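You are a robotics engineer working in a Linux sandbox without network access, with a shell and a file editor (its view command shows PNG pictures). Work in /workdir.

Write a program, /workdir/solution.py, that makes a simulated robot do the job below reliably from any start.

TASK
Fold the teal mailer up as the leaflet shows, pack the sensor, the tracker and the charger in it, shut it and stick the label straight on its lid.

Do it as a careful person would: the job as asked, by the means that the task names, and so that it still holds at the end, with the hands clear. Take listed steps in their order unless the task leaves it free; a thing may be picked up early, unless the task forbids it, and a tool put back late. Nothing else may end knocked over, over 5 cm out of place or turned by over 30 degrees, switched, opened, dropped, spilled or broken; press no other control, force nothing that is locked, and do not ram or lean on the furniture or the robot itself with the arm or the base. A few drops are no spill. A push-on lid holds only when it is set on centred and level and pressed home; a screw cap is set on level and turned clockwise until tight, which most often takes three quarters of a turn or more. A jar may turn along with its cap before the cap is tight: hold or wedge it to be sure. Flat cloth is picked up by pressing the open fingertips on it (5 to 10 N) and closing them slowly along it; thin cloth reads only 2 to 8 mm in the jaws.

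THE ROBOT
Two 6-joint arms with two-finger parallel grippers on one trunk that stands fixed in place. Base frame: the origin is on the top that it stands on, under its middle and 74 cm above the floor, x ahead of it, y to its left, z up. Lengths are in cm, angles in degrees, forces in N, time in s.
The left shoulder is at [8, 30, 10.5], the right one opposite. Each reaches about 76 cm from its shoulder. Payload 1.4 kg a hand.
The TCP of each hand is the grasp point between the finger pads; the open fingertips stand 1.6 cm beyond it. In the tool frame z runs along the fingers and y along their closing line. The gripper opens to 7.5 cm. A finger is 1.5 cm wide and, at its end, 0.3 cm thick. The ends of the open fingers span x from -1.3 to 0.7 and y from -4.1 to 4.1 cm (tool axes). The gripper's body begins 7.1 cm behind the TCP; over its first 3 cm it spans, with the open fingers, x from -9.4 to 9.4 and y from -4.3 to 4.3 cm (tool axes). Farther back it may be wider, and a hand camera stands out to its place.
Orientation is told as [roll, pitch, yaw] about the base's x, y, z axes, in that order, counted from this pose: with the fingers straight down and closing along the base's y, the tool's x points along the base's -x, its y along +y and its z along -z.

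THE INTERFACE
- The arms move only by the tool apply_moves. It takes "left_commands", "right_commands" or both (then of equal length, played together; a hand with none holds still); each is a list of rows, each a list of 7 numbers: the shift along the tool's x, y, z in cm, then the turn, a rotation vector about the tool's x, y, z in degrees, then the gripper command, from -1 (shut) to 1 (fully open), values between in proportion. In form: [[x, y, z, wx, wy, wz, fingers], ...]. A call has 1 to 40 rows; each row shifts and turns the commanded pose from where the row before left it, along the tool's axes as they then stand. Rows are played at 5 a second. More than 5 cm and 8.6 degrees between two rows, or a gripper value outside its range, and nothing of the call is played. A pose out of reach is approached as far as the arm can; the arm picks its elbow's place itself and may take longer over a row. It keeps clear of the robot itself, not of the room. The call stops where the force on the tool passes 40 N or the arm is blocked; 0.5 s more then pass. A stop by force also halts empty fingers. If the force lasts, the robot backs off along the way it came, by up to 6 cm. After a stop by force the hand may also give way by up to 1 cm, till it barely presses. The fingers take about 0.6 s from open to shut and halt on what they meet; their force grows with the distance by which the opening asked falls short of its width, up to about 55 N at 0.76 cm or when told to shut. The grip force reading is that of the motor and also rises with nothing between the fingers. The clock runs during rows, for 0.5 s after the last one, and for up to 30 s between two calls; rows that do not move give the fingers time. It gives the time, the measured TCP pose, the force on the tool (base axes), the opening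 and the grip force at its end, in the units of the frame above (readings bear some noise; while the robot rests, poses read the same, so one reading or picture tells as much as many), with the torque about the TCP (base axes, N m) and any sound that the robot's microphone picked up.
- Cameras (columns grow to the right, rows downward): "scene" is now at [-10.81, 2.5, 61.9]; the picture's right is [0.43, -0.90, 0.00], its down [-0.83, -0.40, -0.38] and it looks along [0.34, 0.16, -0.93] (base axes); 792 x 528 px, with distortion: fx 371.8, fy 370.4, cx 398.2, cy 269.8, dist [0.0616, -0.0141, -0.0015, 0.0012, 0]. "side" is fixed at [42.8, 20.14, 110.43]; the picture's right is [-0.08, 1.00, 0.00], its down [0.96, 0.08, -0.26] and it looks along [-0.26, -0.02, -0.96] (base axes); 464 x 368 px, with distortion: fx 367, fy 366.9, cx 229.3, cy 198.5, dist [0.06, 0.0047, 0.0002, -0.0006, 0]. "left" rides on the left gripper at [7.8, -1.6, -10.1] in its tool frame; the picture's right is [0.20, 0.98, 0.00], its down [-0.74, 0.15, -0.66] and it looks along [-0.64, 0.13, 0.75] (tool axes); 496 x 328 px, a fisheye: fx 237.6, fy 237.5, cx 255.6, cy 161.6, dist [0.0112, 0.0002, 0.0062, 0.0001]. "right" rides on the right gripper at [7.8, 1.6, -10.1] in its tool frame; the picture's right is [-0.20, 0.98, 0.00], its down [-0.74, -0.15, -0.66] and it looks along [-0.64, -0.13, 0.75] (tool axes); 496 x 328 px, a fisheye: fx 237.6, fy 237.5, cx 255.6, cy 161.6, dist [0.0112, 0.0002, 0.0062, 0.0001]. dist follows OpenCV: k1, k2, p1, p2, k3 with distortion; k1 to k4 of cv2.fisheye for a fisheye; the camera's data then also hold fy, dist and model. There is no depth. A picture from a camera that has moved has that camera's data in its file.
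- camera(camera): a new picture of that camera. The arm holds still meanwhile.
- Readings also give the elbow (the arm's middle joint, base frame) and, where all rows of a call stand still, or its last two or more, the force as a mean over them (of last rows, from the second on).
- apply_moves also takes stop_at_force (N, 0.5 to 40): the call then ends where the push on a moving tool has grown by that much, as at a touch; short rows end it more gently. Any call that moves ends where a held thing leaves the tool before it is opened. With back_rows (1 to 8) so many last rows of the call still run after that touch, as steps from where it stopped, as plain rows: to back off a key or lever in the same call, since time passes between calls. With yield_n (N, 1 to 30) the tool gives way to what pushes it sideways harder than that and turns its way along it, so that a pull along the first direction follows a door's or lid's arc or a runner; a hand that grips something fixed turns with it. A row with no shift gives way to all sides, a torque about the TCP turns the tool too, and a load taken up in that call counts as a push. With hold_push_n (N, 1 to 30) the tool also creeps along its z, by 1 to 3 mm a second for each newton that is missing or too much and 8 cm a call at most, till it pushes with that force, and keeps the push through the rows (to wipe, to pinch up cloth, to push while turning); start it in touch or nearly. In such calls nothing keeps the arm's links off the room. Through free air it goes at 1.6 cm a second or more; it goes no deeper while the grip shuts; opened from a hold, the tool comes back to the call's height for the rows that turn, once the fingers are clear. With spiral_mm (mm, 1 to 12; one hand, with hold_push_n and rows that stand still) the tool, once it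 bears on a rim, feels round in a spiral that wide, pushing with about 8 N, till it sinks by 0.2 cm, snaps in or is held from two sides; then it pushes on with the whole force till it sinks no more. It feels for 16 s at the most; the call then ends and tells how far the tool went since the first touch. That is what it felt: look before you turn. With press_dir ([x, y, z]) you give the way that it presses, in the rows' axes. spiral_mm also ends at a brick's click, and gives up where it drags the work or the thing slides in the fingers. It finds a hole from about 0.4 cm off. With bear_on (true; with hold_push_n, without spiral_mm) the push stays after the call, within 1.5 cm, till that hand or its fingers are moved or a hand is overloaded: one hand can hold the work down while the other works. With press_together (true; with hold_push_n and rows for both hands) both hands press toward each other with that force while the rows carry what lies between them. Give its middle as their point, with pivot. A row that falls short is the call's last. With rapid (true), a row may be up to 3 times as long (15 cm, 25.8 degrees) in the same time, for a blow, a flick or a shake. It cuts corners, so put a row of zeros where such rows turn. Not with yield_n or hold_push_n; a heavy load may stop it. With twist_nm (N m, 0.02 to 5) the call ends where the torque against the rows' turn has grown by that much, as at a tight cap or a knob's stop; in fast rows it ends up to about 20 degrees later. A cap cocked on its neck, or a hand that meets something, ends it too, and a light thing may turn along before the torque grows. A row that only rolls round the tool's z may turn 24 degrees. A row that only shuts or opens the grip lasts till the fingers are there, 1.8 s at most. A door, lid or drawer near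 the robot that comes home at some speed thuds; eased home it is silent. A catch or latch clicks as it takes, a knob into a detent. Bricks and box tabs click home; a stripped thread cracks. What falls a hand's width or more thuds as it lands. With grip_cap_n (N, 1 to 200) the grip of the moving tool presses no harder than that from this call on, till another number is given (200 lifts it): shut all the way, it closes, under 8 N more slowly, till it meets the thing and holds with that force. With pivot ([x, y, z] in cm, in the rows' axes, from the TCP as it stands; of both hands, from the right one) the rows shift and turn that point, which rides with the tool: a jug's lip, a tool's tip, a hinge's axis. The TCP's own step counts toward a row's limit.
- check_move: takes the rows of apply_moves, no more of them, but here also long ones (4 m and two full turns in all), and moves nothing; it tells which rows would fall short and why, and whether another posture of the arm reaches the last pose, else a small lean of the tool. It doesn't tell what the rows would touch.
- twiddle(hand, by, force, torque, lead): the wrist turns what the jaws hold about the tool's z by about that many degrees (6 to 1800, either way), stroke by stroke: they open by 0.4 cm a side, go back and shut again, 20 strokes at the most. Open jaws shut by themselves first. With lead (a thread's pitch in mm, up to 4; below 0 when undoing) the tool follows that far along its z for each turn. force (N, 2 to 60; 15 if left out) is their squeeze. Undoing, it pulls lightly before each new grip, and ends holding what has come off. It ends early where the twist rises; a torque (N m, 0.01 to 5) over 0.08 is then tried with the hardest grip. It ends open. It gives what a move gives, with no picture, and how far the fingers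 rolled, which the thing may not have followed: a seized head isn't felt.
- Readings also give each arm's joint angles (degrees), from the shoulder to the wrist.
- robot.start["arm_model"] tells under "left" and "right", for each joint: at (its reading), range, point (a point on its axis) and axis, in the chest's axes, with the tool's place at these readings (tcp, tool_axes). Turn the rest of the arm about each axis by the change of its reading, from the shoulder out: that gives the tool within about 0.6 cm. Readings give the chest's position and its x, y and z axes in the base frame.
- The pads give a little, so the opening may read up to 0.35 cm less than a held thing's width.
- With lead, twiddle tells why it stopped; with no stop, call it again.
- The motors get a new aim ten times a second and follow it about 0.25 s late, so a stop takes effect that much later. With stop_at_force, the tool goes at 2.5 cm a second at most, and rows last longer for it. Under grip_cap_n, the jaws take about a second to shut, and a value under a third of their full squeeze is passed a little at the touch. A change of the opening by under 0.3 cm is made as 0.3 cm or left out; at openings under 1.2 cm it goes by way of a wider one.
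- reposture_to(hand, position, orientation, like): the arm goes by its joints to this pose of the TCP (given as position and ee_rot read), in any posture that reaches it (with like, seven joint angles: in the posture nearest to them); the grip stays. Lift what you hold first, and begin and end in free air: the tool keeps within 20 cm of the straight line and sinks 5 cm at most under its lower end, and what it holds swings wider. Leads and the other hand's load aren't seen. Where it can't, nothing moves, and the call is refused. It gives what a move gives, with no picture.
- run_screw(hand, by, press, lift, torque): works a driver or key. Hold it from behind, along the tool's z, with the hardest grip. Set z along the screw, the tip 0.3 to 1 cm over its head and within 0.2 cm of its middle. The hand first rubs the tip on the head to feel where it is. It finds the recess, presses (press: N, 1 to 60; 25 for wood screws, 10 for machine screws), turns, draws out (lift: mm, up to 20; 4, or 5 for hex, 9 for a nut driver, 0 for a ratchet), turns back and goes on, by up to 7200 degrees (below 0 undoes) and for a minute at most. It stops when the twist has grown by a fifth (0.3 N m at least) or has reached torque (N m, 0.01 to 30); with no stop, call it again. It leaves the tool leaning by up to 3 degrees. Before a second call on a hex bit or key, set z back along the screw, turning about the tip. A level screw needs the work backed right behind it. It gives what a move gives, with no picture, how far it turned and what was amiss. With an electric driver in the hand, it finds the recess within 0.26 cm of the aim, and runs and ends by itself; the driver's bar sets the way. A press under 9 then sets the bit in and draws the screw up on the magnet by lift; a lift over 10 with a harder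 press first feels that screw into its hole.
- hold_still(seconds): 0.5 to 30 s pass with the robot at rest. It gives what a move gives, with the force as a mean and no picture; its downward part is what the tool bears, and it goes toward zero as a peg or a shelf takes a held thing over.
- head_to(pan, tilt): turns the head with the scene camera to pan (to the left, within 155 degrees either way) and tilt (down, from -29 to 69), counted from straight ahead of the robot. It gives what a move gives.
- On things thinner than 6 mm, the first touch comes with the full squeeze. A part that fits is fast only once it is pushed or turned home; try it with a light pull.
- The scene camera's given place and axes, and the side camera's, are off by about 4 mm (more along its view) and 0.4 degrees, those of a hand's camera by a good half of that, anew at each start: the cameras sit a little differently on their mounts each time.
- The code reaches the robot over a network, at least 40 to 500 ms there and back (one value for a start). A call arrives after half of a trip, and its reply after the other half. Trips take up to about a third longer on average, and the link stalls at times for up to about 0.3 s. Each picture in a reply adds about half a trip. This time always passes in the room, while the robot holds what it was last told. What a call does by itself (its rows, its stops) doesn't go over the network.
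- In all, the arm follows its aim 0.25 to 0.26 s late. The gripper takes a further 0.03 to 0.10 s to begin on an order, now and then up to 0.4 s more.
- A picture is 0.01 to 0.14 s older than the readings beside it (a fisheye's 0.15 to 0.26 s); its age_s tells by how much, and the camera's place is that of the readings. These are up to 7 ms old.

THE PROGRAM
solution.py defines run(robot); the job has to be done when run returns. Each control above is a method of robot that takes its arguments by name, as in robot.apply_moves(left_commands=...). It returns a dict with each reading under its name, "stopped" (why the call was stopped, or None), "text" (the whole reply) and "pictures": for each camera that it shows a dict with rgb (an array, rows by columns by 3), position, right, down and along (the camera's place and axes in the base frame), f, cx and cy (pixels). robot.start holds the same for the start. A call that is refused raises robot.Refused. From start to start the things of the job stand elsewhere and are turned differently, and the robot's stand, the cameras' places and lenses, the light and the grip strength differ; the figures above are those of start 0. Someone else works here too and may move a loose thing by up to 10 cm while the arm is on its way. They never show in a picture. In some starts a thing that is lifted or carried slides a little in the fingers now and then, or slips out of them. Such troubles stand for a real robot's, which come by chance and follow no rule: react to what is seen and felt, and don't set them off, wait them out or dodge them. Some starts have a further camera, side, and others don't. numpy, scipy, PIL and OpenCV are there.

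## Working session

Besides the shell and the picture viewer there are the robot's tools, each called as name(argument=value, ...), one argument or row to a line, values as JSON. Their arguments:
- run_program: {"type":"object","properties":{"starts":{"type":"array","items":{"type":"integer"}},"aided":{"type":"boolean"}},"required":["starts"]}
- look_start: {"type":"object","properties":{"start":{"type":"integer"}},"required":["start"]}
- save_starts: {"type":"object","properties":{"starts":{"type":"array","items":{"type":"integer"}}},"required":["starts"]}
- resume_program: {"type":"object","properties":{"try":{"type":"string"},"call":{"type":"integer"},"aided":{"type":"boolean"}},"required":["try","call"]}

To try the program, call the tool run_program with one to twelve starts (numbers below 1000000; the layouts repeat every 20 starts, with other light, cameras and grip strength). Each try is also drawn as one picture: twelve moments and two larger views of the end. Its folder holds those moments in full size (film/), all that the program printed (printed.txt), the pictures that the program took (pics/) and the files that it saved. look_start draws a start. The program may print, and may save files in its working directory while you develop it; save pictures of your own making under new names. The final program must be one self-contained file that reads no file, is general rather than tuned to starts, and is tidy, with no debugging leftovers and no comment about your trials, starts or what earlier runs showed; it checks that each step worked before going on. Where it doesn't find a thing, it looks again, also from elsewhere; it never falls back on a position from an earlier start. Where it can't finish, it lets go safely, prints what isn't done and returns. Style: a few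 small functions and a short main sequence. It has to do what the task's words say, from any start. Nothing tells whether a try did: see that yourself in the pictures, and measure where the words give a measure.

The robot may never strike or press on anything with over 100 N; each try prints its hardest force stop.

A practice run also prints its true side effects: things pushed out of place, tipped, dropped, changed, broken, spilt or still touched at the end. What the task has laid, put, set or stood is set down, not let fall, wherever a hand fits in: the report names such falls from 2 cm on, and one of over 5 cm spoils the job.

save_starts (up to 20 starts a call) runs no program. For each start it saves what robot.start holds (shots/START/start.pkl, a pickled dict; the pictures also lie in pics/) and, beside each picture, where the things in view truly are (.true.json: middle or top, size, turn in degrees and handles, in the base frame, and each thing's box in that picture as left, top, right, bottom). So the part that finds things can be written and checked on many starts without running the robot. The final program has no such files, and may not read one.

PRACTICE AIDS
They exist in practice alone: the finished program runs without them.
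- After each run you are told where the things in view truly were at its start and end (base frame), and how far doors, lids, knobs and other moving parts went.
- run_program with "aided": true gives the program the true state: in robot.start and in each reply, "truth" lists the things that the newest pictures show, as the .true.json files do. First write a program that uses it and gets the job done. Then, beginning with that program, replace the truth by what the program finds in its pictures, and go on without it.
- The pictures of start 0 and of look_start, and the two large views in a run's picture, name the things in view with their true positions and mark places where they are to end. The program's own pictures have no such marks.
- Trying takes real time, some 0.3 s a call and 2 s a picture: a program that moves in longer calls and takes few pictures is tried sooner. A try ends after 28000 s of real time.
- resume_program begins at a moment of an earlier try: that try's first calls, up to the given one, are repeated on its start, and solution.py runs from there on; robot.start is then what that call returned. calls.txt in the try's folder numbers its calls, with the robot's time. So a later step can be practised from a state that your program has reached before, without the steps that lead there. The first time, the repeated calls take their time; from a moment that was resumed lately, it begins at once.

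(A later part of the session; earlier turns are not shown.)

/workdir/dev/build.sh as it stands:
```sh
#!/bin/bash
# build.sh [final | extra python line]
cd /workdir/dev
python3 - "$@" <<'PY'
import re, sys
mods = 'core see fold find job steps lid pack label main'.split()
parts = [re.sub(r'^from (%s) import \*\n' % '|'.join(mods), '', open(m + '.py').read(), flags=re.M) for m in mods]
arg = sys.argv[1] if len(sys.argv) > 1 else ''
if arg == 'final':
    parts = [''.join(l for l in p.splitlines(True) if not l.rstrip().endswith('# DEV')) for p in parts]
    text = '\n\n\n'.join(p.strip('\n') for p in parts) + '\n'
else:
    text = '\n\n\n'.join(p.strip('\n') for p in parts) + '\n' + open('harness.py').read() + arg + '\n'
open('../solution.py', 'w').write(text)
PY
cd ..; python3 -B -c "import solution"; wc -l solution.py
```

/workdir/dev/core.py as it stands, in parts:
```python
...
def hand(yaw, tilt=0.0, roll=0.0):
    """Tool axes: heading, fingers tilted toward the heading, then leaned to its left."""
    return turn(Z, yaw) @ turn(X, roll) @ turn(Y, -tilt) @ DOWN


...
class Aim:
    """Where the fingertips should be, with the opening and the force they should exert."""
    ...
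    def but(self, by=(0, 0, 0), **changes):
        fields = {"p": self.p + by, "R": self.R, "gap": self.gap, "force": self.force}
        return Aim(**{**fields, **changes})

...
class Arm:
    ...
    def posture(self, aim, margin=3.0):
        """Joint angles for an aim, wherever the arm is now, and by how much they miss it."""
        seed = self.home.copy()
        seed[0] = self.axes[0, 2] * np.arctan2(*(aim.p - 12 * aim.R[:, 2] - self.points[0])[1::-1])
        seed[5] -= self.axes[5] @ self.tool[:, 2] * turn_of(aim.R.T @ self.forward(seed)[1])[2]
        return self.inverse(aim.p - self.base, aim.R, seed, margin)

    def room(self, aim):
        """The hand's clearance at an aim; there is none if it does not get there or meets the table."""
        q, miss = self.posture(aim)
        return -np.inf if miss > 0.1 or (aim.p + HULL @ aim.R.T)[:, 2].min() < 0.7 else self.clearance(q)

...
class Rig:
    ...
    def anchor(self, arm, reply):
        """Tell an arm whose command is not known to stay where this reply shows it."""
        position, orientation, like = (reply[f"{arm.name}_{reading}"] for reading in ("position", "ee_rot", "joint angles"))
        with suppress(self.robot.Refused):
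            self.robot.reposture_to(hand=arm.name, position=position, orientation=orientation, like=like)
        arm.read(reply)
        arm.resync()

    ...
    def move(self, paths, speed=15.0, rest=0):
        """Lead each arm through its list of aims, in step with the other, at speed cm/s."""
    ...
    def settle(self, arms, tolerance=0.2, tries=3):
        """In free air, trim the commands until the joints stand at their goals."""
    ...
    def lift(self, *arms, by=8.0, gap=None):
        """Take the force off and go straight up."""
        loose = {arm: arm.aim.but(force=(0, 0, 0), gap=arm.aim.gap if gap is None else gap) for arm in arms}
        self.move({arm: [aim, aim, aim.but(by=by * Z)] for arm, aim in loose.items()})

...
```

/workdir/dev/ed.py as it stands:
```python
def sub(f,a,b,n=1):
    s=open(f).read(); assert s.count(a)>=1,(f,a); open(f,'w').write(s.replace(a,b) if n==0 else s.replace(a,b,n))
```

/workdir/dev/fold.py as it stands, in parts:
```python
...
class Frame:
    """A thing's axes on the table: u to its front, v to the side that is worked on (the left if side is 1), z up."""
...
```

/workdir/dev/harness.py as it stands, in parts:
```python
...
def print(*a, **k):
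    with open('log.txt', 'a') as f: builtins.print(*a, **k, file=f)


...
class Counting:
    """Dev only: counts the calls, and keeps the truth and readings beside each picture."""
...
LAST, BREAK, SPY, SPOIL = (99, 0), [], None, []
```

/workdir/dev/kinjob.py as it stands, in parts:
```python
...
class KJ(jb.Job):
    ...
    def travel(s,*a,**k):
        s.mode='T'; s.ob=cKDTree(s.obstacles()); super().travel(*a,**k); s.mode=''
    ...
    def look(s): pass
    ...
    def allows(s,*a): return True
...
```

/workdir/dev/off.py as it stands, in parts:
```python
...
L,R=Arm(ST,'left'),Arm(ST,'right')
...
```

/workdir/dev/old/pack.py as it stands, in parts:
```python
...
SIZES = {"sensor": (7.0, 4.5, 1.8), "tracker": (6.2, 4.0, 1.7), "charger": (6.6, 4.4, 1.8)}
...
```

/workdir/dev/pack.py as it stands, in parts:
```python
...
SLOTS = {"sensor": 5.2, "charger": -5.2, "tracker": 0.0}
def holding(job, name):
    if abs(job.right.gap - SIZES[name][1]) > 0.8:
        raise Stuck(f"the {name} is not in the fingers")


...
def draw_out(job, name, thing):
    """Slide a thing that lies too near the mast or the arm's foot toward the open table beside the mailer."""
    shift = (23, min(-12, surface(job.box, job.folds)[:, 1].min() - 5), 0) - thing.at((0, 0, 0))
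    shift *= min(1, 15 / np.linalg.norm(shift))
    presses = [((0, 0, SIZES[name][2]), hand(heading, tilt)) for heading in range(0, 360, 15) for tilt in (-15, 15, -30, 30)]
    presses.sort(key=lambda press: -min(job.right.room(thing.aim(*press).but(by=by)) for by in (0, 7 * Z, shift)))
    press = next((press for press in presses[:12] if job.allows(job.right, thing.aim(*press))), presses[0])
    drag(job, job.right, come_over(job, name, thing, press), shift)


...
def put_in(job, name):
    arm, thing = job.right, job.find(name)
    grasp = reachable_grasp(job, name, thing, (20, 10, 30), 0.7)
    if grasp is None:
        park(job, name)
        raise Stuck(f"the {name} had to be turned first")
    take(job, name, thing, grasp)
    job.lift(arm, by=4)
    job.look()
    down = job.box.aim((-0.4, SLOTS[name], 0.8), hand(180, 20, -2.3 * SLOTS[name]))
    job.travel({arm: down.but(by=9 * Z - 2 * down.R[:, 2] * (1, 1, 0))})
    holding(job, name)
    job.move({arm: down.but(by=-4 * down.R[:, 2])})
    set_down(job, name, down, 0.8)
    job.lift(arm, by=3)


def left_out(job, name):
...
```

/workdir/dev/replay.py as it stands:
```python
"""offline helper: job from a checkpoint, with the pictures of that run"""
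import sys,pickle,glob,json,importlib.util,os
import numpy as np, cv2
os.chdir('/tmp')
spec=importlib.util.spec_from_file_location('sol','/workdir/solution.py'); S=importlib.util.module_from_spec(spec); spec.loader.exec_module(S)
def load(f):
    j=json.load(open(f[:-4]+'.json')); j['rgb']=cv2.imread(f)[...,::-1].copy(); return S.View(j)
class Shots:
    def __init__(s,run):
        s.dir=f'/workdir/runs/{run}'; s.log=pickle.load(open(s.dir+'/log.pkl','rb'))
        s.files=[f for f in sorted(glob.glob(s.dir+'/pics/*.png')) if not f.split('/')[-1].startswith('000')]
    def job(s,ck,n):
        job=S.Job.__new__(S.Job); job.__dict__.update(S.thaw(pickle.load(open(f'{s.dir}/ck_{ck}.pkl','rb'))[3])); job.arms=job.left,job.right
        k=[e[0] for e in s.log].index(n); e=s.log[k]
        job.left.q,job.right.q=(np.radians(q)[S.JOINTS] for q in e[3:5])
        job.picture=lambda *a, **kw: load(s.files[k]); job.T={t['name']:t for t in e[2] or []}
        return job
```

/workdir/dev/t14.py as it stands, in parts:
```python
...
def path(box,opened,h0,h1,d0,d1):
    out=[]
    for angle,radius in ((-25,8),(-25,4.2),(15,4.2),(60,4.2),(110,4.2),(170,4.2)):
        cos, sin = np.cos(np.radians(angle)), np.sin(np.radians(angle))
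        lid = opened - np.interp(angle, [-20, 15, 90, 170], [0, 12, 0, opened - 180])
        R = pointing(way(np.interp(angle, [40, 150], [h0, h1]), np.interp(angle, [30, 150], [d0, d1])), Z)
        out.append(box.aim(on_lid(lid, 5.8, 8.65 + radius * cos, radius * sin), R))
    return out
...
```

```bash
cd /workdir/dev; cat > /tmp/e.py <<'E'
from ed import sub
sub('pack.py','''    presses = [((0, 0, SIZES[name][2]), hand(heading, tilt)) for heading in range(0, 360, 15) for tilt in (-15, 15, -30, 30)]
    presses.sort(key=lambda press: -min(job.right.room(thing.aim(*press).but(by=by)) for by in (0, 7 * Z, shift)))
    press = next((press for press in presses[:12] if job.allows(job.right, thing.aim(*press))), presses[0])
''','''
    def merit(press):
        aim = thing.aim(*press)
        return min(3, *(job.right.room(aim.but(by=by)) for by in (0, 7 * Z, shift / 2, shift))) - 10 * aim.R[2, 2]

    presses = sorted((((0, 0, SIZES[name][2]), hand(heading, tilt)) for heading in range(0, 360, 15) for tilt in (-15, 15, -25, 25)), key=merit)[::-1]
    press = next((press for press in presses[:10] if job.allows(job.right, thing.aim(*press))), presses[0])
''')
sub('pack.py','''    job.lift(arm, by=4)
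    job.look()
    down = job.box.aim((-0.4, SLOTS[name], 0.8), hand(180, 20, -2.3 * SLOTS[name]))
    job.travel({arm: down.but(by=9 * Z - 2 * down.R[:, 2] * (1, 1, 0))})
    holding(job, name)
''','''    job.look()
    down = job.box.aim((-0.4, SLOTS[name], 0.8), hand(180, 20, -2.3 * SLOTS[name]))
    near = down.but(p=(job.box.x + 2, job.box.y - 15, 5.5))
    job.travel({arm: near}, np.inf)
    holding(job, name)
    job.move({arm: [near.but(by=4.5 * Z), down.but(by=9 * Z - 2 * down.R[:, 2] * (1, 1, 0))]}, rest=1)
    job.settle([arm], 0.5, 2)
    holding(job, name)
''')
E
PYTHONPATH=. python3 /tmp/e.py; sed -i 's/return min(3, \*(job/return min(4, *(job/' pack.py; ./build.sh; sed -n 60,100p kinjob.py; (timeout 400 python3 kinjob.py 4 2>&1 | tail -30) & (timeout 400 python3 kinjob.py 7 > /tmp/k7.txt 2>&1; ) ; wait; tail -30 /tmp/k7.txt
```

```text
1826 solution.py
def drag(job,arm,press,shift):
    _drag(job,arm,press,shift); job.drawn=True; print('   draw',press.p,shift)
    for n,t in job.things.items():
        if np.hypot(t.x-press.p[0],t.y-press.p[1])<1: job.things[n]=Frame(t.x+.6*shift[0],t.y+.6*shift[1],t.yaw)
pack.drag=drag
pack.park=park
BOXED={'front':90,'back':90,'lid':-40,**{(n,s):90 for n in HALF_PANELS for s in (1,-1)},'tuck':75}
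def layout(s):
    T=things(s); m=T['teal mailer']
    j=KJ(Frame(*m['centre'][:2],wrapped(m['yaw']-90)),{},{n:Frame(*T[n]['centre'][:2],T[n]['yaw']-90*(n=='label')) for n in SIZES}); CUR[0]=j
    return j
if __name__=='__main__':
    for s in map(int,sys.argv[1:]):
        j=layout(s); print('## layout',s)
        for step,_ in main.STEPS[1:]:
            j.carrying=step.__name__ in ('clear_table','pack')
            try: step(j); j.report('  '+step.__name__)
            except Stuck as e: print('  STUCK',step.__name__,e); break
## layout 4
   draw [ 4.4 -9.   1.8] [14.81 -2.39  0.  ]
  clear_table 340
  raise_walls 486 rz=-0.2@92 arms=1.1@118 lz=-2.5@338 lob=-1.4@369
  fold_ears 770 arms=2.6@673 rob=-0.3@660 lob=-0.3@312
  roll_sides 356 rz=-2.5@214 lz=-2.5@36 arms=0.3@64 rob=-0.0@27 lob=-0.1@204
  fold_flaps 636 lmiss=-1.7@464 lJ4=1.5@463 arms=1.2@202 lob=-1.1@447 rmiss=-1.7@213 rJ4=1.5@212 rob=-0.6@279
  pack 436 rmiss=-0.9@262 rJ4=1.5@262 rob=-0.5@276
  shut 175 lob=-1.4@57
  stick_label 326 lTob=1.1@43
## layout 7
   draw [  0.7 -12.3   1.8] [15.   0.2  0. ]
  clear_table 347 rmiss=-0.4@177 rJ4=1.5@177
  raise_walls 499 rz=-0.2@98 arms=1.1@124 lmiss=-0.7@292 lJ4=1.5@292 lz=-2.5@351 lob=-1.2@453
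  fold_ears 770 arms=2.6@673 rob=-0.3@660 lob=-0.3@312
  roll_sides 356 rz=-2.5@214 lz=-2.5@36 arms=0.3@64 rob=-0.0@27 lob=-0.1@204
  fold_flaps 636 lmiss=-1.7@464 lJ4=1.5@463 arms=1.2@202 lob=-1.1@447 rmiss=-1.7@213 rJ4=1.5@212 rob=-0.6@279
  pack 436 rmiss=-0.9@262 rJ4=1.5@262 rob=-0.5@276
  shut 175 lob=-1.4@57
  stick_label 352 lJ4=2.3@50 lTob=0.8@48
```

```bash
cd /workdir/dev; cat > /tmp/b.py <<'E'
import sys,time; sys.path.insert(0,'/workdir/dev')
from replay import *
np.set_printoptions(precision=1,suppress=True,linewidth=200)
sh=Shots('053_start64'); job=sh.job('1_2',65); arm=job.right
for yaw in (-55,-70,-85):
  box=S.Frame(26,-6,yaw)
  for n,v in S.SLOTS.items():
    down=box.aim((-0.4,v,0.8),S.hand(180,20,-2.3*v)); near=down.but(p=(28,-21,5.5))
    print(yaw,n,*[f"{arm.posture(a)[1]:.1f}/{np.degrees(arm.posture(a)[0][3]):.0f}/{arm.room(a):.1f}" for a in (near,near.but(by=4.5*S.Z),down.but(by=9*S.Z-2*down.R[:,2]*(1,1,0)),down)])
E
python3 /tmp/b.py
```

```text
-55 sensor 0.0/63/7.9 0.0/73/9.2 0.0/57/18.6 0.0/37/15.6
-55 charger 0.0/80/10.7 0.8/88/-inf 0.0/81/12.7 0.0/60/13.2
-55 tracker 0.0/71/9.6 0.0/82/10.2 0.0/70/16.0 0.0/49/14.5
-70 sensor 0.0/57/8.3 0.0/67/9.5 0.0/53/18.7 0.0/32/16.4
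-70 charger 0.0/76/11.1 0.0/87/11.0 0.0/74/12.7 0.0/53/12.7
-70 tracker 0.0/66/9.9 0.0/77/10.7 0.0/65/15.7 0.0/44/14.8
-85 sensor 0.0/52/7.7 0.0/62/9.0 0.0/50/15.8 0.0/29/16.2
-85 charger 0.0/72/10.6 0.0/82/10.7 0.0/67/10.5 0.0/46/10.4
-85 tracker 0.0/62/9.3 0.0/72/10.3 0.0/60/13.1 0.0/39/13.2
```

```bash
cd /workdir/dev; cat > /tmp/e.py <<'E'
from ed import sub
sub('pack.py','''    near = down.but(p=(job.box.x + 2, job.box.y - 15, 5.5))
''','''    near = Aim((job.box.x + 2, job.box.y - 15, 5.5), hand(job.box.yaw + 180, 20))
''')
E
PYTHONPATH=. python3 /tmp/e.py; ./build.sh 'LAST=(1,3)'; sed -n 150,230p harness.py; sed -n 17,24p ../runs/053_start64/log.txt | cut -c1-160
```

```text
1826 solution.py


def run(robot):
    state = None
    if robot.start['clock'] > 0:
        import glob
        for path in sorted(glob.glob('/workdir/runs/*/ck_*.mark'), reverse=True):
            if open(path).read() == repr(mark(robot.start)):
                state = pickle.load(open(path[:-5] + '.pkl', 'rb')); print('resumed', path); break
    if state is None:
        robot = Counting(robot); job = Job(robot); done = skip = 0
        job.has_side = 'side' in robot.start['pictures']
    else:
        done, skip, n, fields = state
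        robot = Counting(robot, n); job = Job.__new__(Job); job.__dict__.update(thaw(fields)); job.robot = robot
        job.arms = job.left, job.right; TRUE.update(job.__dict__.pop('TRUE', {}))
    try:
        for k, (step, _) in list(enumerate(STEPS))[done:]:
            job.step, job.k, job.depth, job.skip = k, 0, 0, skip if k == done else 0
            step(job)
            if job.k == 0 or k == len(STEPS) - 1: checkpoint(job, k + 1, 0, step.__name__)
        print('ALL DONE')
    except Enough:
        pass
    except (Stuck, robot.Refused) as why:
        print('STUCK', repr(why), job.robot.n)
        with suppress(Stuck, robot.Refused):
            job.let_go()
            job.aside()
    except Exception:
        print('CRASH', traceback.format_exc())
    finally:
        pickle.dump(robot.log, open('log.pkl', 'wb'))
        pickle.dump(TRACE, open('trace.pkl', 'wb'))


def freeze(x):
    if isinstance(x, dict): return {k: freeze(v) for k, v in x.items()}
    if isinstance(x, (list, tuple)): return type(x)(freeze(v) for v in x)
    if type(x).__name__ in globals() and hasattr(x, '__dict__'): return {'__class__': type(x).__name__, **freeze(x.__dict__)}
    return x


def thaw(x):
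    if isinstance(x, dict):
        x = {k: thaw(v) for k, v in x.items()}
        if '__class__' in x:
            c = globals()[x.pop('__class__')]; o = c.__new__(c); o.__dict__.update(x); return o
        return x
    if isinstance(x, (list, tuple)): return type(x)(thaw(v) for v in x)
    return x


LAST, BREAK, SPY, SPOIL = (99, 0), [], None, []
== 1.2 the tracker lies in the way call 55 t 103.4 cpu 22
  F 56 charger scene [ 4.4 -8.7 90.6] err [-0.   0.3  0.6] z 0.9 tilt 0 
  F 58 charger right [ 4.3 -8.4 92. ] err [-0.1  0.6  2. ] z 0.9 tilt 0 
    61 119.1  r aim [ 19.1 -11.    1.8] err [ 2.1  0.1 -1.3] [-0. -5.  1.] F [-5. -2. -1.] w 0.0
  l 64 124.8 [1.4] [22.8 17.2 -7.3] err [-0.   0.  -0.3]
  F 65 charger scene [ -4.7 -10.8 102.5] err [-0.   0.3 -0.5] z 0.9 tilt 0 
  AGAIN 2 the charger lies in the way
  F 66 charger scene [ -4.7 -10.8 102.8] err [-0.   0.3 -0.2] z 0.9 tilt 0 
```

run_program(
  starts=[64,27],
  aided=true,
)

```text
start 64: the program ran to its end; ended at 151 s after 81 calls; force stops 0; side effects: none; picture: runs/054_start64/film.png
truly, at the start (base frame, cm): teal mailer middle [22.8, 17.2, 0.2], turned 83.0 degrees; sensor middle [26.7, -13.6, 0.9], turned 115.0 degrees; teal mailer inside top [22.4, 17.3, 0.3], turned 83.0 degrees; tracker middle [13.5, -13.5, 0.9], turned 80.0 degrees; charger middle [4.4, -9.0, 0.9], turned 90.0 degrees; label middle [-1.4, 56.8, 7.5], turned 100.0 degrees; teal mailer right front ear middle [32.9, 28.0, 0.2], turned to -0.0 degrees (shut 90.0, open 0.0); teal mailer right outer wall middle [24.4, 30.1, 0.2], turned to -0.0 degrees (shut 90.0, open 0.0); teal mailer front wall middle [31.5, 16.1, 0.2], turned to 0.0 degrees (shut 90.0, open 0.0); teal mailer right wall top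 middle [24.8, 33.6, 0.2], turned to 0.0 degrees (shut 90.0, open 0.0); teal mailer right inner wall middle [25.3, 37.0, 0.2], turned to 0.0 degrees (shut 90.0, open 0.0); teal mailer right back ear middle [15.7, 30.2, 0.2], turned to 0.0 degrees (shut 90.0, open 0.0); teal mailer left front ear middle [29.9, 4.2, 0.2], turned to -0.0 degrees (shut 90.0, open 0.0); teal mailer back wall middle [14.0, 18.3, 0.2], turned to -0.0 degrees (shut 90.0, open 0.0); teal mailer left outer wall middle [21.1, 4.3, 0.2], turned to -0.0 degrees (shut 90.0, open 0.0); teal mailer right lid wing middle [6.8, 30.4, 0.2], turned to 0.0 degrees (shut 90.0, open 0.0)
truly, at the end (base frame, cm): teal mailer middle [22.8, 17.2, 0.2], turned 83.0 degrees; sensor middle [21.2, -32.1, 0.9], turned -81.0 degrees; teal mailer inside top [22.4, 17.3, 0.3], turned 83.0 degrees; tracker middle [30.0, -34.9, 0.9], turned 0.0 degrees; charger middle [29.5, -28.0, 0.9], turned 0.0 degrees; label middle [-1.4, 56.8, 7.5], turned 100.0 degrees; teal mailer right front ear middle [32.9, 28.0, 0.2], turned to -0.0 degrees (shut 90.0, open 0.0); teal mailer right inner wall middle [25.3, 37.0, 0.2], turned to 0.0 degrees (shut 90.0, open 0.0); teal mailer right wall top middle [24.8, 33.6, 0.2], turned to 0.0 degrees (shut 90.0, open 0.0); teal mailer right outer wall middle [24.4, 30.1, 0.2], turned to -0.0 degrees (shut 90.0, open 0.0); teal mailer right back ear middle [15.7, 30.2, 0.2], turned to 0.0 degrees (shut 90.0, open 0.0); teal mailer front wall middle [31.5, 16.1, 0.2], turned to 0.0 degrees (shut 90.0, open 0.0); teal mailer back wall middle [14.0, 18.3, 0.2], turned to -0.0 degrees (shut 90.0, open 0.0); teal mailer right lid wing middle [6.8, 30.4, 0.2], turned to 0.0 degrees (shut 90.0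, open 0.0); teal mailer left front ear middle [29.9, 4.2, 0.2], turned to -0.0 degrees (shut 90.0, open 0.0); teal mailer lid middle [5.5, 19.4, 0.2], turned to -0.0 degrees (shut 90.0, open 0.0)
truly, parts that move: teal mailer right front ear turns from 90 (shut) to 0 (open) degrees: -0 at the start, -0 to -0 on the way, -0 at the end; teal mailer right outer wall turns from 90 (shut) to 0 (open) degrees: -0 at the start, -0 to -0 on the way, -0 at the end; teal mailer front wall turns from 90 (shut) to 0 (open) degrees: 0 at the start, 0 to 0 on the way, 0 at the end; teal mailer right wall top turns from 90 (shut) to 0 (open) degrees: 0 at the start, 0 to 0 on the way, 0 at the end; teal mailer right inner wall turns from 90 (shut) to 0 (open) degrees: 0 at the start, 0 to 0 on the way, 0 at the end; teal mailer right back ear turns from 90 (shut) to 0 (open) degrees: 0 at the start, 0 to 0 on the way, 0 at the end; teal mailer left front ear turns from 90 (shut) to 0 (open) degrees: -0 at the start, -0 to -0 on the way, -0 at the end; teal mailer back wall turns from 90 (shut) to 0 (open) degrees: -0 at the start, -0 to -0 on the way, -0 at the end

start 27: the program ran to its end; ended at 177 s after 83 calls; force stops 0; side effects: none; picture: runs/054_start27/film.png
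truly, at the start (base frame, cm): teal mailer middle [17.1, 16.6, 0.2], turned 87.0 degrees; sensor middle [26.5, -7.6, 0.9], turned 92.0 degrees; teal mailer inside top [16.7, 16.6, 0.3], turned 87.0 degrees; tracker middle [15.0, -15.1, 0.9], turned 79.0 degrees; charger middle [0.7, -12.3, 0.9], turned 131.0 degrees; label middle [10.2, 59.8, 7.5], turned 126.0 degrees; teal mailer right front ear middle [26.5, 28.0, 0.2], turned to -0.0 degrees (shut 90.0, open 0.0); teal mailer front wall middle [25.9, 16.0, 0.2], turned to 0.0 degrees (shut 90.0, open 0.0); teal mailer right outer wall middle [17.9, 29.5, 0.2], turned to -0.0 degrees (shut 90.0, open 0.0); teal mailer right wall top middle [18.1, 33.0, 0.2], turned to 0.0 degrees (shut 90.0, open 0.0); teal mailer right inner wall middle [18.3, 36.4, 0.2], turned to 0.0 degrees (shut 90.0, open 0.0); teal mailer left front ear middle [25.1, 4.1, 0.2], turned to -0.0 degrees (shut 90.0, open 0.0); teal mailer right back ear middle [9.2, 29.0, 0.2], turned to 0.0 degrees (shut 90.0, open 0.0); teal mailer back wall middle [8.3, 17.1, 0.2], turned to -0.0 degrees (shut 90.0, open 0.0); teal mailer left outer wall middle [16.4, 3.6, 0.2], turned to -0.0 degrees (shut 90.0, open 0.0); teal mailer left inner wall middle [16.0, -3.3, 0.2], turned to 0.0 degrees (shut 90.0, open 0.0)
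truly, at the end (base frame, cm): teal mailer middle [17.1, 16.6, 0.2], turned 87.0 degrees; sensor middle [21.1, -32.1, 0.9], turned -80.0 degrees; teal mailer inside top [16.7, 16.6, 0.3], turned 87.0 degrees; tracker middle [29.4, -35.1, 0.9], turned 1.0 degrees; charger middle [29.0, -28.0, 0.9], turned 0.0 degrees; label middle [10.2, 59.8, 7.5], turned 126.0 degrees; teal mailer right front ear middle [26.5, 28.0, 0.2], turned to -0.0 degrees (shut 90.0, open 0.0); teal mailer right inner wall middle [18.3, 36.4, 0.2], turned to 0.0 degrees (shut 90.0, open 0.0); teal mailer right wall top middle [18.1, 33.0, 0.2], turned to 0.0 degrees (shut 90.0, open 0.0); teal mailer right outer wall middle [17.9, 29.5, 0.2], turned to -0.0 degrees (shut 90.0, open 0.0); teal mailer front wall middle [25.9, 16.0, 0.2], turned to 0.0 degrees (shut 90.0, open 0.0); teal mailer right back ear middle [9.2, 29.0, 0.2], turned to 0.0 degrees (shut 90.0, open 0.0); teal mailer back wall middle [8.3, 17.1, 0.2], turned to -0.0 degrees (shut 90.0, open 0.0); teal mailer left front ear middle [25.1, 4.1, 0.2], turned to -0.0 degrees (shut 90.0, open 0.0); teal mailer right lid wing middle [0.3, 28.6, 0.2], turned to 0.0 degrees (shut 90.0, open 0.0); label feeder middle [6.9, 57.5, 3.8], turned 126.0 degrees
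truly, parts that move: teal mailer right front ear turns from 90 (shut) to 0 (open) degrees: -0 at the start, -0 to -0 on the way, -0 at the end; teal mailer front wall turns from 90 (shut) to 0 (open) degrees: 0 at the start, 0 to 0 on the way, 0 at the end; teal mailer right outer wall turns from 90 (shut) to 0 (open) degrees: -0 at the start, -0 to -0 on the way, -0 at the end; teal mailer right wall top turns from 90 (shut) to 0 (open) degrees: 0 at the start, 0 to 0 on the way, 0 at the end; teal mailer right inner wall turns from 90 (shut) to 0 (open) degrees: 0 at the start, 0 to 0 on the way, 0 at the end; teal mailer left front ear turns from 90 (shut) to 0 (open) degrees: -0 at the start, -0 to -0 on the way, -0 at the end; teal mailer right back ear turns from 90 (shut) to 0 (open) degrees: 0 at the start, 0 to 0 on the way, 0 at the end; teal mailer back wall turns from 90 (shut) to 0 (open) degrees: -0 at the start, -0 to -0 on the way, -0 at the end
```

```bash
cd /workdir; for s in 64 27; do sed -n '/== 1.2/,$p' runs/054_start$s/log.txt | cut -c1-170; done
```

```text
== 1.2 the tracker lies in the way call 54 t 96.3 cpu 16
  F 55 charger scene [ 4.3 -8.6 92.1] err [-0.1  0.4  2.1] z 0.9 tilt 0 
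  F 58 charger right [ 4.5 -8.1 90.1] err [0.1 0.9 0.1] z 0.9 tilt 0 
    61 112.5  r aim [ 19.3 -10.8   1.8] err [ 1.1  0.5 -0.3] [ 1. -2. -0.] F [-6.  1.  4.] w 0.0
  l 64 118.3 [1.4] [22.8 17.3 -7.3] err [-0.   0.1 -0.3]
  F 65 charger scene [ 20.1 -10.6  90.2] err [-0.1  0.1  0.2] z 0.9 tilt 0 
  AGAIN 2 the charger lies in the way
  F 66 charger scene [ 20.1 -10.5  89.5] err [-0.1  0.2 -0.5] z 0.9 tilt 0 
  F 69 charger right None true [20.2, -10.7, 0.9] 90.0 z 0.9 tilt 0 
    71 131.5 charger r aim [ 20.1 -10.5   0.5] err [-0.2 -0.1  0. ] [-0.  0.  1.] F [2. 0. 6.] w 4.32
    76 142.3 down r aim [ 29.6 -28.    0.5] err [-0.4 -0.1 -0.1] [-0.  1. -1.] F [ 0. -1.  9.] w 4.32
  l 79 147.9 [1.4] [22.8 17.2 -7.3] err [-0.   0.  -0.3]
  F 80 charger scene [ 29.3 -27.9  -1. ] err [-0.2  0.1 -1. ] z 0.9 tilt 0 
== 1.3 the charger lies in the way call 81 t 151.4 cpu 27
== 1.2 the tracker lies in the way call 54 t 108.2 cpu 18
  F 55 charger scene [  0.6 -11.7 130.7] err [-0.1  0.6 -0.3] z 0.9 tilt 0 
  F 59 charger right [  0.9 -12.2 131.1] err [0.2 0.1 0.1] z 0.9 tilt 0 
    62 125.9  r aim [ 15.9 -12.4   1.8] err [ 0.7  0.5 -0. ] [ 1. -2. -0.] F [-6. -2.  6.] w 0.0
  l 65 132.1 [21.3, 21.3, 21.2, 21.2] [17.2 16.9 -3.6] err [ 0.1  0.3 -0.6]
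  F 66 charger scene [ 16.1 -11.3 130.4] err [-0.3  0.5  0.4] z 0.9 tilt 0 
  AGAIN 2 the charger lies in the way
  F 67 charger scene [ 16.1 -11.3 130.3] err [-0.3  0.5  0.3] z 0.9 tilt 0 
  F 70 charger right None true [16.4, -11.8, 0.9] 130.0 z 0.9 tilt 0 
    73 153.7 charger r aim [ 16.1 -11.3   0.5] err [ 0.   0.1 -0.3] [-0. -0. -0.] F [-0. -1.  4.] w 4.31
    78 165.2 down r aim [ 29.5 -28.    0.5] err [-0.5  0.1 -0.3] [ 0.  1. -0.] F [1. 0. 8.] w 4.31
  l 81 171.3 [21.8, 21.8, 21.7, 21.7] [17.2 16.9 -3.6] err [ 0.1  0.3 -0.6]
  F 82 charger scene [ 28.6 -27.4 178.4] err [-0.4  0.6 -1.6] z 0.9 tilt 0 
== 1.3 the charger lies in the way call 83 t 176.7 cpu 31
```

```bash
cd /workdir/dev; cat > /tmp/e.py <<'E'
from ed import sub
sub('harness.py','''    if state is None:
        robot = Counting(robot); job''','''    if state is None and FORCE: state = pickle.load(open(f'/workdir/runs/{FORCE}.pkl', 'rb'))
    if state is None:
        robot = Counting(robot); job''')
sub('harness.py','''TRUE.update(job.__dict__.pop('TRUE', {}))
''','''TRUE.update(job.__dict__.pop('TRUE', {}))
        if FORCE:
            for arm in job.arms: job.anchor(arm, robot.start)
''')
sub('harness.py','''LAST, BREAK, SPY, SPOIL = (99, 0), [], None, []''','''LAST, BREAK, SPY, SPOIL, FORCE = (99, 0), [], None, [], None''')
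E
PYTHONPATH=. python3 /tmp/e.py; ./build.sh 'LAST=(1,3); FORCE="053_start64/ck_1_2"'; sed -n 62,66p ../runs/053_start64/calls.txt
```

```text
1829 solution.py
62 120.7 s apply_moves
63 124.8 s apply_moves
64 124.9 s camera
65 125.2 s camera
66 126.7 s camera
```

resume_program(
  try="053_start64",
  call=63,
  aided=true,
)

```text
start 64: the program ran to its end; ended at 209 s after 43 calls; force stops 0; side effects: none; picture: runs/055_start64/film.png
truly, at the start (base frame, cm): teal mailer middle [22.8, 17.2, 0.2], turned 83.0 degrees; sensor middle [26.7, -13.6, 0.9], turned 115.0 degrees; teal mailer inside top [22.4, 17.3, 0.3], turned 83.0 degrees; tracker middle [13.5, -13.5, 0.9], turned 80.0 degrees; charger middle [4.4, -9.0, 0.9], turned 90.0 degrees; label middle [-1.4, 56.8, 7.5], turned 100.0 degrees; teal mailer right front ear middle [32.9, 28.0, 0.2], turned to -0.0 degrees (shut 90.0, open 0.0); teal mailer right outer wall middle [24.4, 30.1, 0.2], turned to -0.0 degrees (shut 90.0, open 0.0); teal mailer front wall middle [31.5, 16.1, 0.2], turned to 0.0 degrees (shut 90.0, open 0.0); teal mailer right wall top middle [24.8, 33.6, 0.2], turned to 0.0 degrees (shut 90.0, open 0.0); teal mailer right inner wall middle [25.3, 37.0, 0.2], turned to 0.0 degrees (shut 90.0, open 0.0); teal mailer right back ear middle [15.7, 30.2, 0.2], turned to 0.0 degrees (shut 90.0, open 0.0); teal mailer left front ear middle [29.9, 4.2, 0.2], turned to -0.0 degrees (shut 90.0, open 0.0); teal mailer back wall middle [14.0, 18.3, 0.2], turned to -0.0 degrees (shut 90.0, open 0.0); teal mailer left outer wall middle [21.1, 4.3, 0.2], turned to -0.0 degrees (shut 90.0, open 0.0); teal mailer right lid wing middle [6.8, 30.4, 0.2], turned to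 0.0 degrees (shut 90.0, open 0.0)
truly, at the end (base frame, cm): teal mailer middle [22.8, 17.2, 0.2], turned 83.0 degrees; sensor middle [21.2, -32.1, 0.9], turned -80.0 degrees; teal mailer inside top [22.4, 17.3, 0.3], turned 83.0 degrees; tracker middle [30.7, -35.1, 0.9], turned 0.0 degrees; charger middle [29.9, -27.8, 0.9], turned -1.0 degrees; label middle [-1.4, 56.8, 7.5], turned 100.0 degrees; teal mailer right front ear middle [32.9, 28.0, 0.2], turned to -0.0 degrees (shut 90.0, open 0.0); teal mailer right inner wall middle [25.3, 37.0, 0.2], turned to 0.0 degrees (shut 90.0, open 0.0); teal mailer right wall top middle [24.8, 33.6, 0.2], turned to 0.0 degrees (shut 90.0, open 0.0); teal mailer right outer wall middle [24.4, 30.1, 0.2], turned to -0.0 degrees (shut 90.0, open 0.0); teal mailer right back ear middle [15.7, 30.2, 0.2], turned to 0.0 degrees (shut 90.0, open 0.0); teal mailer front wall middle [31.5, 16.1, 0.2], turned to 0.0 degrees (shut 90.0, open 0.0); teal mailer back wall middle [14.0, 18.3, 0.2], turned to -0.0 degrees (shut 90.0, open 0.0); teal mailer right lid wing middle [6.8, 30.4, 0.2], turned to 0.0 degrees (shut 90.0, open 0.0); teal mailer left front ear middle [29.9, 4.2, 0.2], turned to -0.0 degrees (shut 90.0, open 0.0); teal mailer lid middle [5.5, 19.4, 0.2], turned to -0.0 degrees (shut 90.0, open 0.0)
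truly, parts that move: teal mailer right front ear turns from 90 (shut) to 0 (open) degrees: -0 at the start, -0 to -0 on the way, -0 at the end; teal mailer right outer wall turns from 90 (shut) to 0 (open) degrees: -0 at the start, -0 to -0 on the way, -0 at the end; teal mailer front wall turns from 90 (shut) to 0 (open) degrees: 0 at the start, 0 to 0 on the way, 0 at the end; teal mailer right wall top turns from 90 (shut) to 0 (open) degrees: 0 at the start, 0 to 0 on the way, 0 at the end; teal mailer right inner wall turns from 90 (shut) to 0 (open) degrees: 0 at the start, 0 to 0 on the way, 0 at the end; teal mailer right back ear turns from 90 (shut) to 0 (open) degrees: 0 at the start, 0 to 0 on the way, 0 at the end; teal mailer left front ear turns from 90 (shut) to 0 (open) degrees: -0 at the start, -0 to -0 on the way, -0 at the end; teal mailer back wall turns from 90 (shut) to 0 (open) degrees: -0 at the start, -0 to -0 on the way, -0 at the end
```

```bash
cd /workdir; cut -c1-170 runs/055_start64/log.txt
cat dev/label.py
```

```text
  F 58 charger scene [ -4.7 -10.8 102.6] err [-0.   0.3 -0.4] z 0.9 tilt 0 
  SLOW 60 travel 95
  F 61 charger right [ -4.3 -10.2  98. ] err [ 0.4  0.9 -5. ] z 0.9 tilt 0 
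     ! 64 140.6 right hand out of reach, a: row 6 (row 6: the arm would meet the robot's body; short by 0.6 cm and 1.0 degrees)
    66 145.0  r aim [ 10.7 -10.9   1.8] err [ 0.6  0.5 -0.1] [ 1. -2. -0.] F [-8. -2.  4.] w 0.0
  l 69 151.7 [1.4] [22.8 17.2 -7.3] err [-0.   0.  -0.3]
  F 70 charger scene [ 10.6 -10.6 100.9] err [-0.1  0.1 -1.1] z 0.9 tilt 0 
  AGAIN 2 the charger lies in the way
  F 71 charger scene [ 10.6 -10.6 100.8] err [-0.1  0.1 -1.2] z 0.9 tilt 0 
  F 74 charger right [ 10.7 -10.7 102.4] err [-0.  -0.   0.4] z 0.9 tilt 0 
    77 169.5  r aim [ 23.1 -12.2   1.8] err [ 0.8  0.4 -0.2] [ 1. -2.  0.] F [-6. -4.  5.] w 0.0
  l 80 175.4 [1.4] [22.8 17.2 -7.3] err [-0.   0.  -0.3]
  F 81 charger scene [ 23.6 -11.5 101.9] err [-0.2  0.  -0.1] z 0.9 tilt 0 
  AGAIN 3 the charger lies in the way
  F 82 charger scene [ 23.6 -11.5 101.9] err [-0.2  0.  -0.1] z 0.9 tilt 0 
  F 85 charger right [ 23.8 -11.6 102.3] err [ 0.  -0.1  0.3] z 0.9 tilt 0 
    88 190.1 charger r aim [ 23.8 -11.6   0.5] err [ 0.  0. -0.] [ 1. -0.  0.] F [-0.  1.  6.] w 4.32
    93 199.4 down r aim [ 29.7 -28.    0.5] err [-0.2  0.1 -0.1] [ 0.  1. -0.] F [1. 2. 8.] w 4.32
  l 96 205.0 [1.4] [22.8 17.2 -7.3] err [-0.   0.  -0.3]
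  F 97 charger scene [ 29.7 -27.6  -0. ] err [-0.2  0.2  1. ] z 0.9 tilt 0 
== 1.3 the charger lies in the way call 98 t 208.5 cpu 18
from pack import *

LID_TOP, FEEDER_TOP = 6.45, 7.5


def label_axes(slope, skew, twist=0.0):
    """Hand axes in the label's frame for a pinch that bends its end up by slope and sideways by twist."""
    return spin(np.radians([twist, -slope, 0])) @ pointing(way(180 + skew, 0), -way(90 + skew, 0))


def label_on_feeder(job, arm=None):
    label = find_thing("label", job.plan((10, 52), 26, FEEDER_TOP, arm, pan=35))
    job.compare_thing("label", label, arm)  # DEV
    return label


def find_label(job):
    """The label on its feeder, with u toward the end that juts out; the left arm first leans out of the way."""
    for spot, arm in (((52, 14, 16), None), ((45, 5, 24), None), ((10, 52, 7.5), job.left)):
        if arm:
            job.peer(arm, spot)
        else:
            job.travel({job.left: Aim(spot, hand(spot[1] - 36, 30), OPEN)})
        label = label_on_feeder(job, arm)
        if label:
            label = Frame(label.x, label.y, wrapped(label.yaw, 180))
            body = [(u, v, z) for u in np.linspace(-10, 1.8, 7) for v in np.linspace(-6, 6, 7) for z in (2, 5, FEEDER_TOP)]
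            job.feeder = np.array([label.at(p) for p in body + [(4, v, FEEDER_TOP) for v in range(-3, 4)]])
            return label
    raise Stuck("the label is not to be seen")


def scoop(label, slope, skew, twist):
    """Aims that bring one finger under the label's jutting end, bend that up and close on it."""
    R, wide = label_axes(slope, skew, twist), max(3.8, (0.7 + 1.4 * np.sin(np.radians(slope))) / np.cos(np.radians(slope)))

    def lifted(share, gap):
        tip = (1.6, -skew / 60, FEEDER_TOP) + 2.65 * way(0, -share * slope) - 1.55 * way(0, -slope)
        return label.aim(tip, R, gap, finger=-Z)

    under, out = lifted(0, wide + 1).but(by=min(0, slope / 45 - 1.3) * Z), 0.7 + 1.55 * np.cos(np.radians(slope))
    return [under.but(by=label.axes @ (out + 0.3, 0, 0.5)), under.but(by=label.axes @ (out, 0, 0)), under,
            lifted(0.35, 0.79 * wide), lifted(0.7, 2), lifted(1, 1), lifted(1, 0)]


def choose_grip(arm, label):
    """The flattest and straightest pinch that the arm reaches, and its path up to where the label hangs free."""
    grips = [(slope, skew, twist) for slope in range(15, 71, 5) for skew in range(-45, 31, 15) for twist in (0, 10, -10)]
    for slope, skew, twist in sorted(grips, key=lambda grip: grip[0] + 0.5 * abs(grip[1]) + 3 * abs(grip[2])):
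        path = scoop(label, slope, skew, twist)
        if arm.reaches(path[2::2], 0.3) and arm.posture(path[0])[1] < 0.4 and arm.posture(path[2])[0][4] < np.radians(163):
            with suppress(Stuck):
                return (slope, skew, twist), path + first_reached(arm, (
                    [label.aim((u, -skew / 60, 13.5), label_axes(steep, skew + by, twist))]
                    for u in (3, 5, 7, 10) for by in (0, -15, -30, -50) for steep in (slope + 10, 50, 60, 40)), 0.4)
    raise Stuck("the label is out of reach")


def take_label(job):
    """Peel the label off and show it to the head camera; tells the pinch's skew and where the label lies in it."""
    arm, seen = job.left, find_label(job)
    (slope, skew, twist), path = choose_grip(arm, seen)
    print(slope, skew, twist)  # DEV
    job.travel({arm: path[0]})
    job.move({arm: path[1]}, rest=1)
    job.settle([arm])
    job.move({arm: path[2:7]}, 2, rest=4)
    local(job, seen, arm)  # DEV
    job.move({arm: path[7]}, 4)
    shown = Frame(job.edge - 3, job.box.y + 5, job.box.yaw + 180)
    job.travel({arm: shown.aim((0, 0, 16), label_axes(30, skew))})
    plan = job.plan((shown.x + 3, shown.y), 14, 13)
    plan.hide_dark()
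    held = find_held_label(plan, arm.pose()[0], shown.axes @ turn(Y, -30))
    job.compare_held(plan, shown)  # DEV
    if held is None and label_on_feeder(job):
        raise Stuck("the label has stayed on the feeder")
    behind, aside, askew = (1.2, skew / 45, twist * np.sin(np.radians(slope))) if held is None else held
    return skew - askew * (1 if abs(askew) > 7 else 0.6), behind, aside


def on_label(label, u):
    return label.aim((u, 0, LID_TOP), hand(-20, 40), 3)


def dab(job, label):
    """Press the label on with the right hand, spot by spot."""
    for u in (-0.7, 0.6, 1.8, 3, 3.9, -2.2, -3.4):
        touch = on_label(label, u)
        above = touch.but(by=1.2 * Z)
        job.move({job.right: [above, above, touch] + [touch.but(force=-7 * Z)] * 4}, 6)
        local(job, label, job.right)  # DEV
        job.move({job.right: [touch, above]}, 6)
    job.lift(job.right, by=4)


def label_place(box):
    """Where the leaflet shows the label, with u toward the lid's hinge."""
    return Frame(*box.at((0, 1.8, 0))[:2], box.yaw + 180)


def lay_label(job):
    """Touch the label's far end down, roll the rest on, and hold it with the other hand while the fingers slide off."""
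    (arm, presser), (skew, behind, aside) = job.arms, take_label(job)
    job.box = job.moved() or job.box
    goal = label_place(job.box)

    def lay(chord, above=0.0):
        return goal.aim((-4.25, -aside, LID_TOP + above) + (8.5 - behind) * way(0, -chord), label_axes(30, skew))

    job.move({arm: lay(50, 1.5)}, 10, rest=1)
    job.settle([arm])
    job.move({arm: [lay(chord) for chord in (50, 42, 36, 29, 22, 15, 8)]}, 4, rest=1)
    press = on_label(goal, -2)
    job.travel({presser: press.but(by=4 * Z)})
    job.move({presser: [press, press.but(force=-6 * Z)]}, 6, rest=1)
    local(job, goal, arm, presser)  # DEV
    job.move({arm: arm.aim.but(gap=0.8)}, rest=2)
    job.move({arm: arm.aim.but(by=goal.axes @ (3.5, 0, 0))}, 3, rest=1)
    job.lift(arm)
    job.aside(arm)
    job.lift(presser, by=1.2)
    dab(job, goal)


def label_on_lid(job):
    label, goal = find_thing("label", job.plan((job.box.x, job.box.y), 16, LID_TOP)), label_place(job.box)
    job.compare_thing("label", label, None)  # DEV
    return label and Frame(label.x, label.y, goal.yaw + wrapped(label.yaw - goal.yaw, 180))


def stick_label(job):
    """Lay the label on the lid, and press it on once more if it has come to lie beside its place."""
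    job.insist(lambda: lay_label(job), lambda: label_on_lid(job), "the label is not on the lid")
    label = label_on_lid(job)
    if label and label.differs(label_place(job.box), 1.5, 7):
        job.travel({job.right: on_label(label, 0).but(by=4 * Z)})
        dab(job, label)
        job.aside()
    if not label or label.differs(label_place(job.box), 4, 7):
        raise Stuck("the label does not lie straight on the lid")
```

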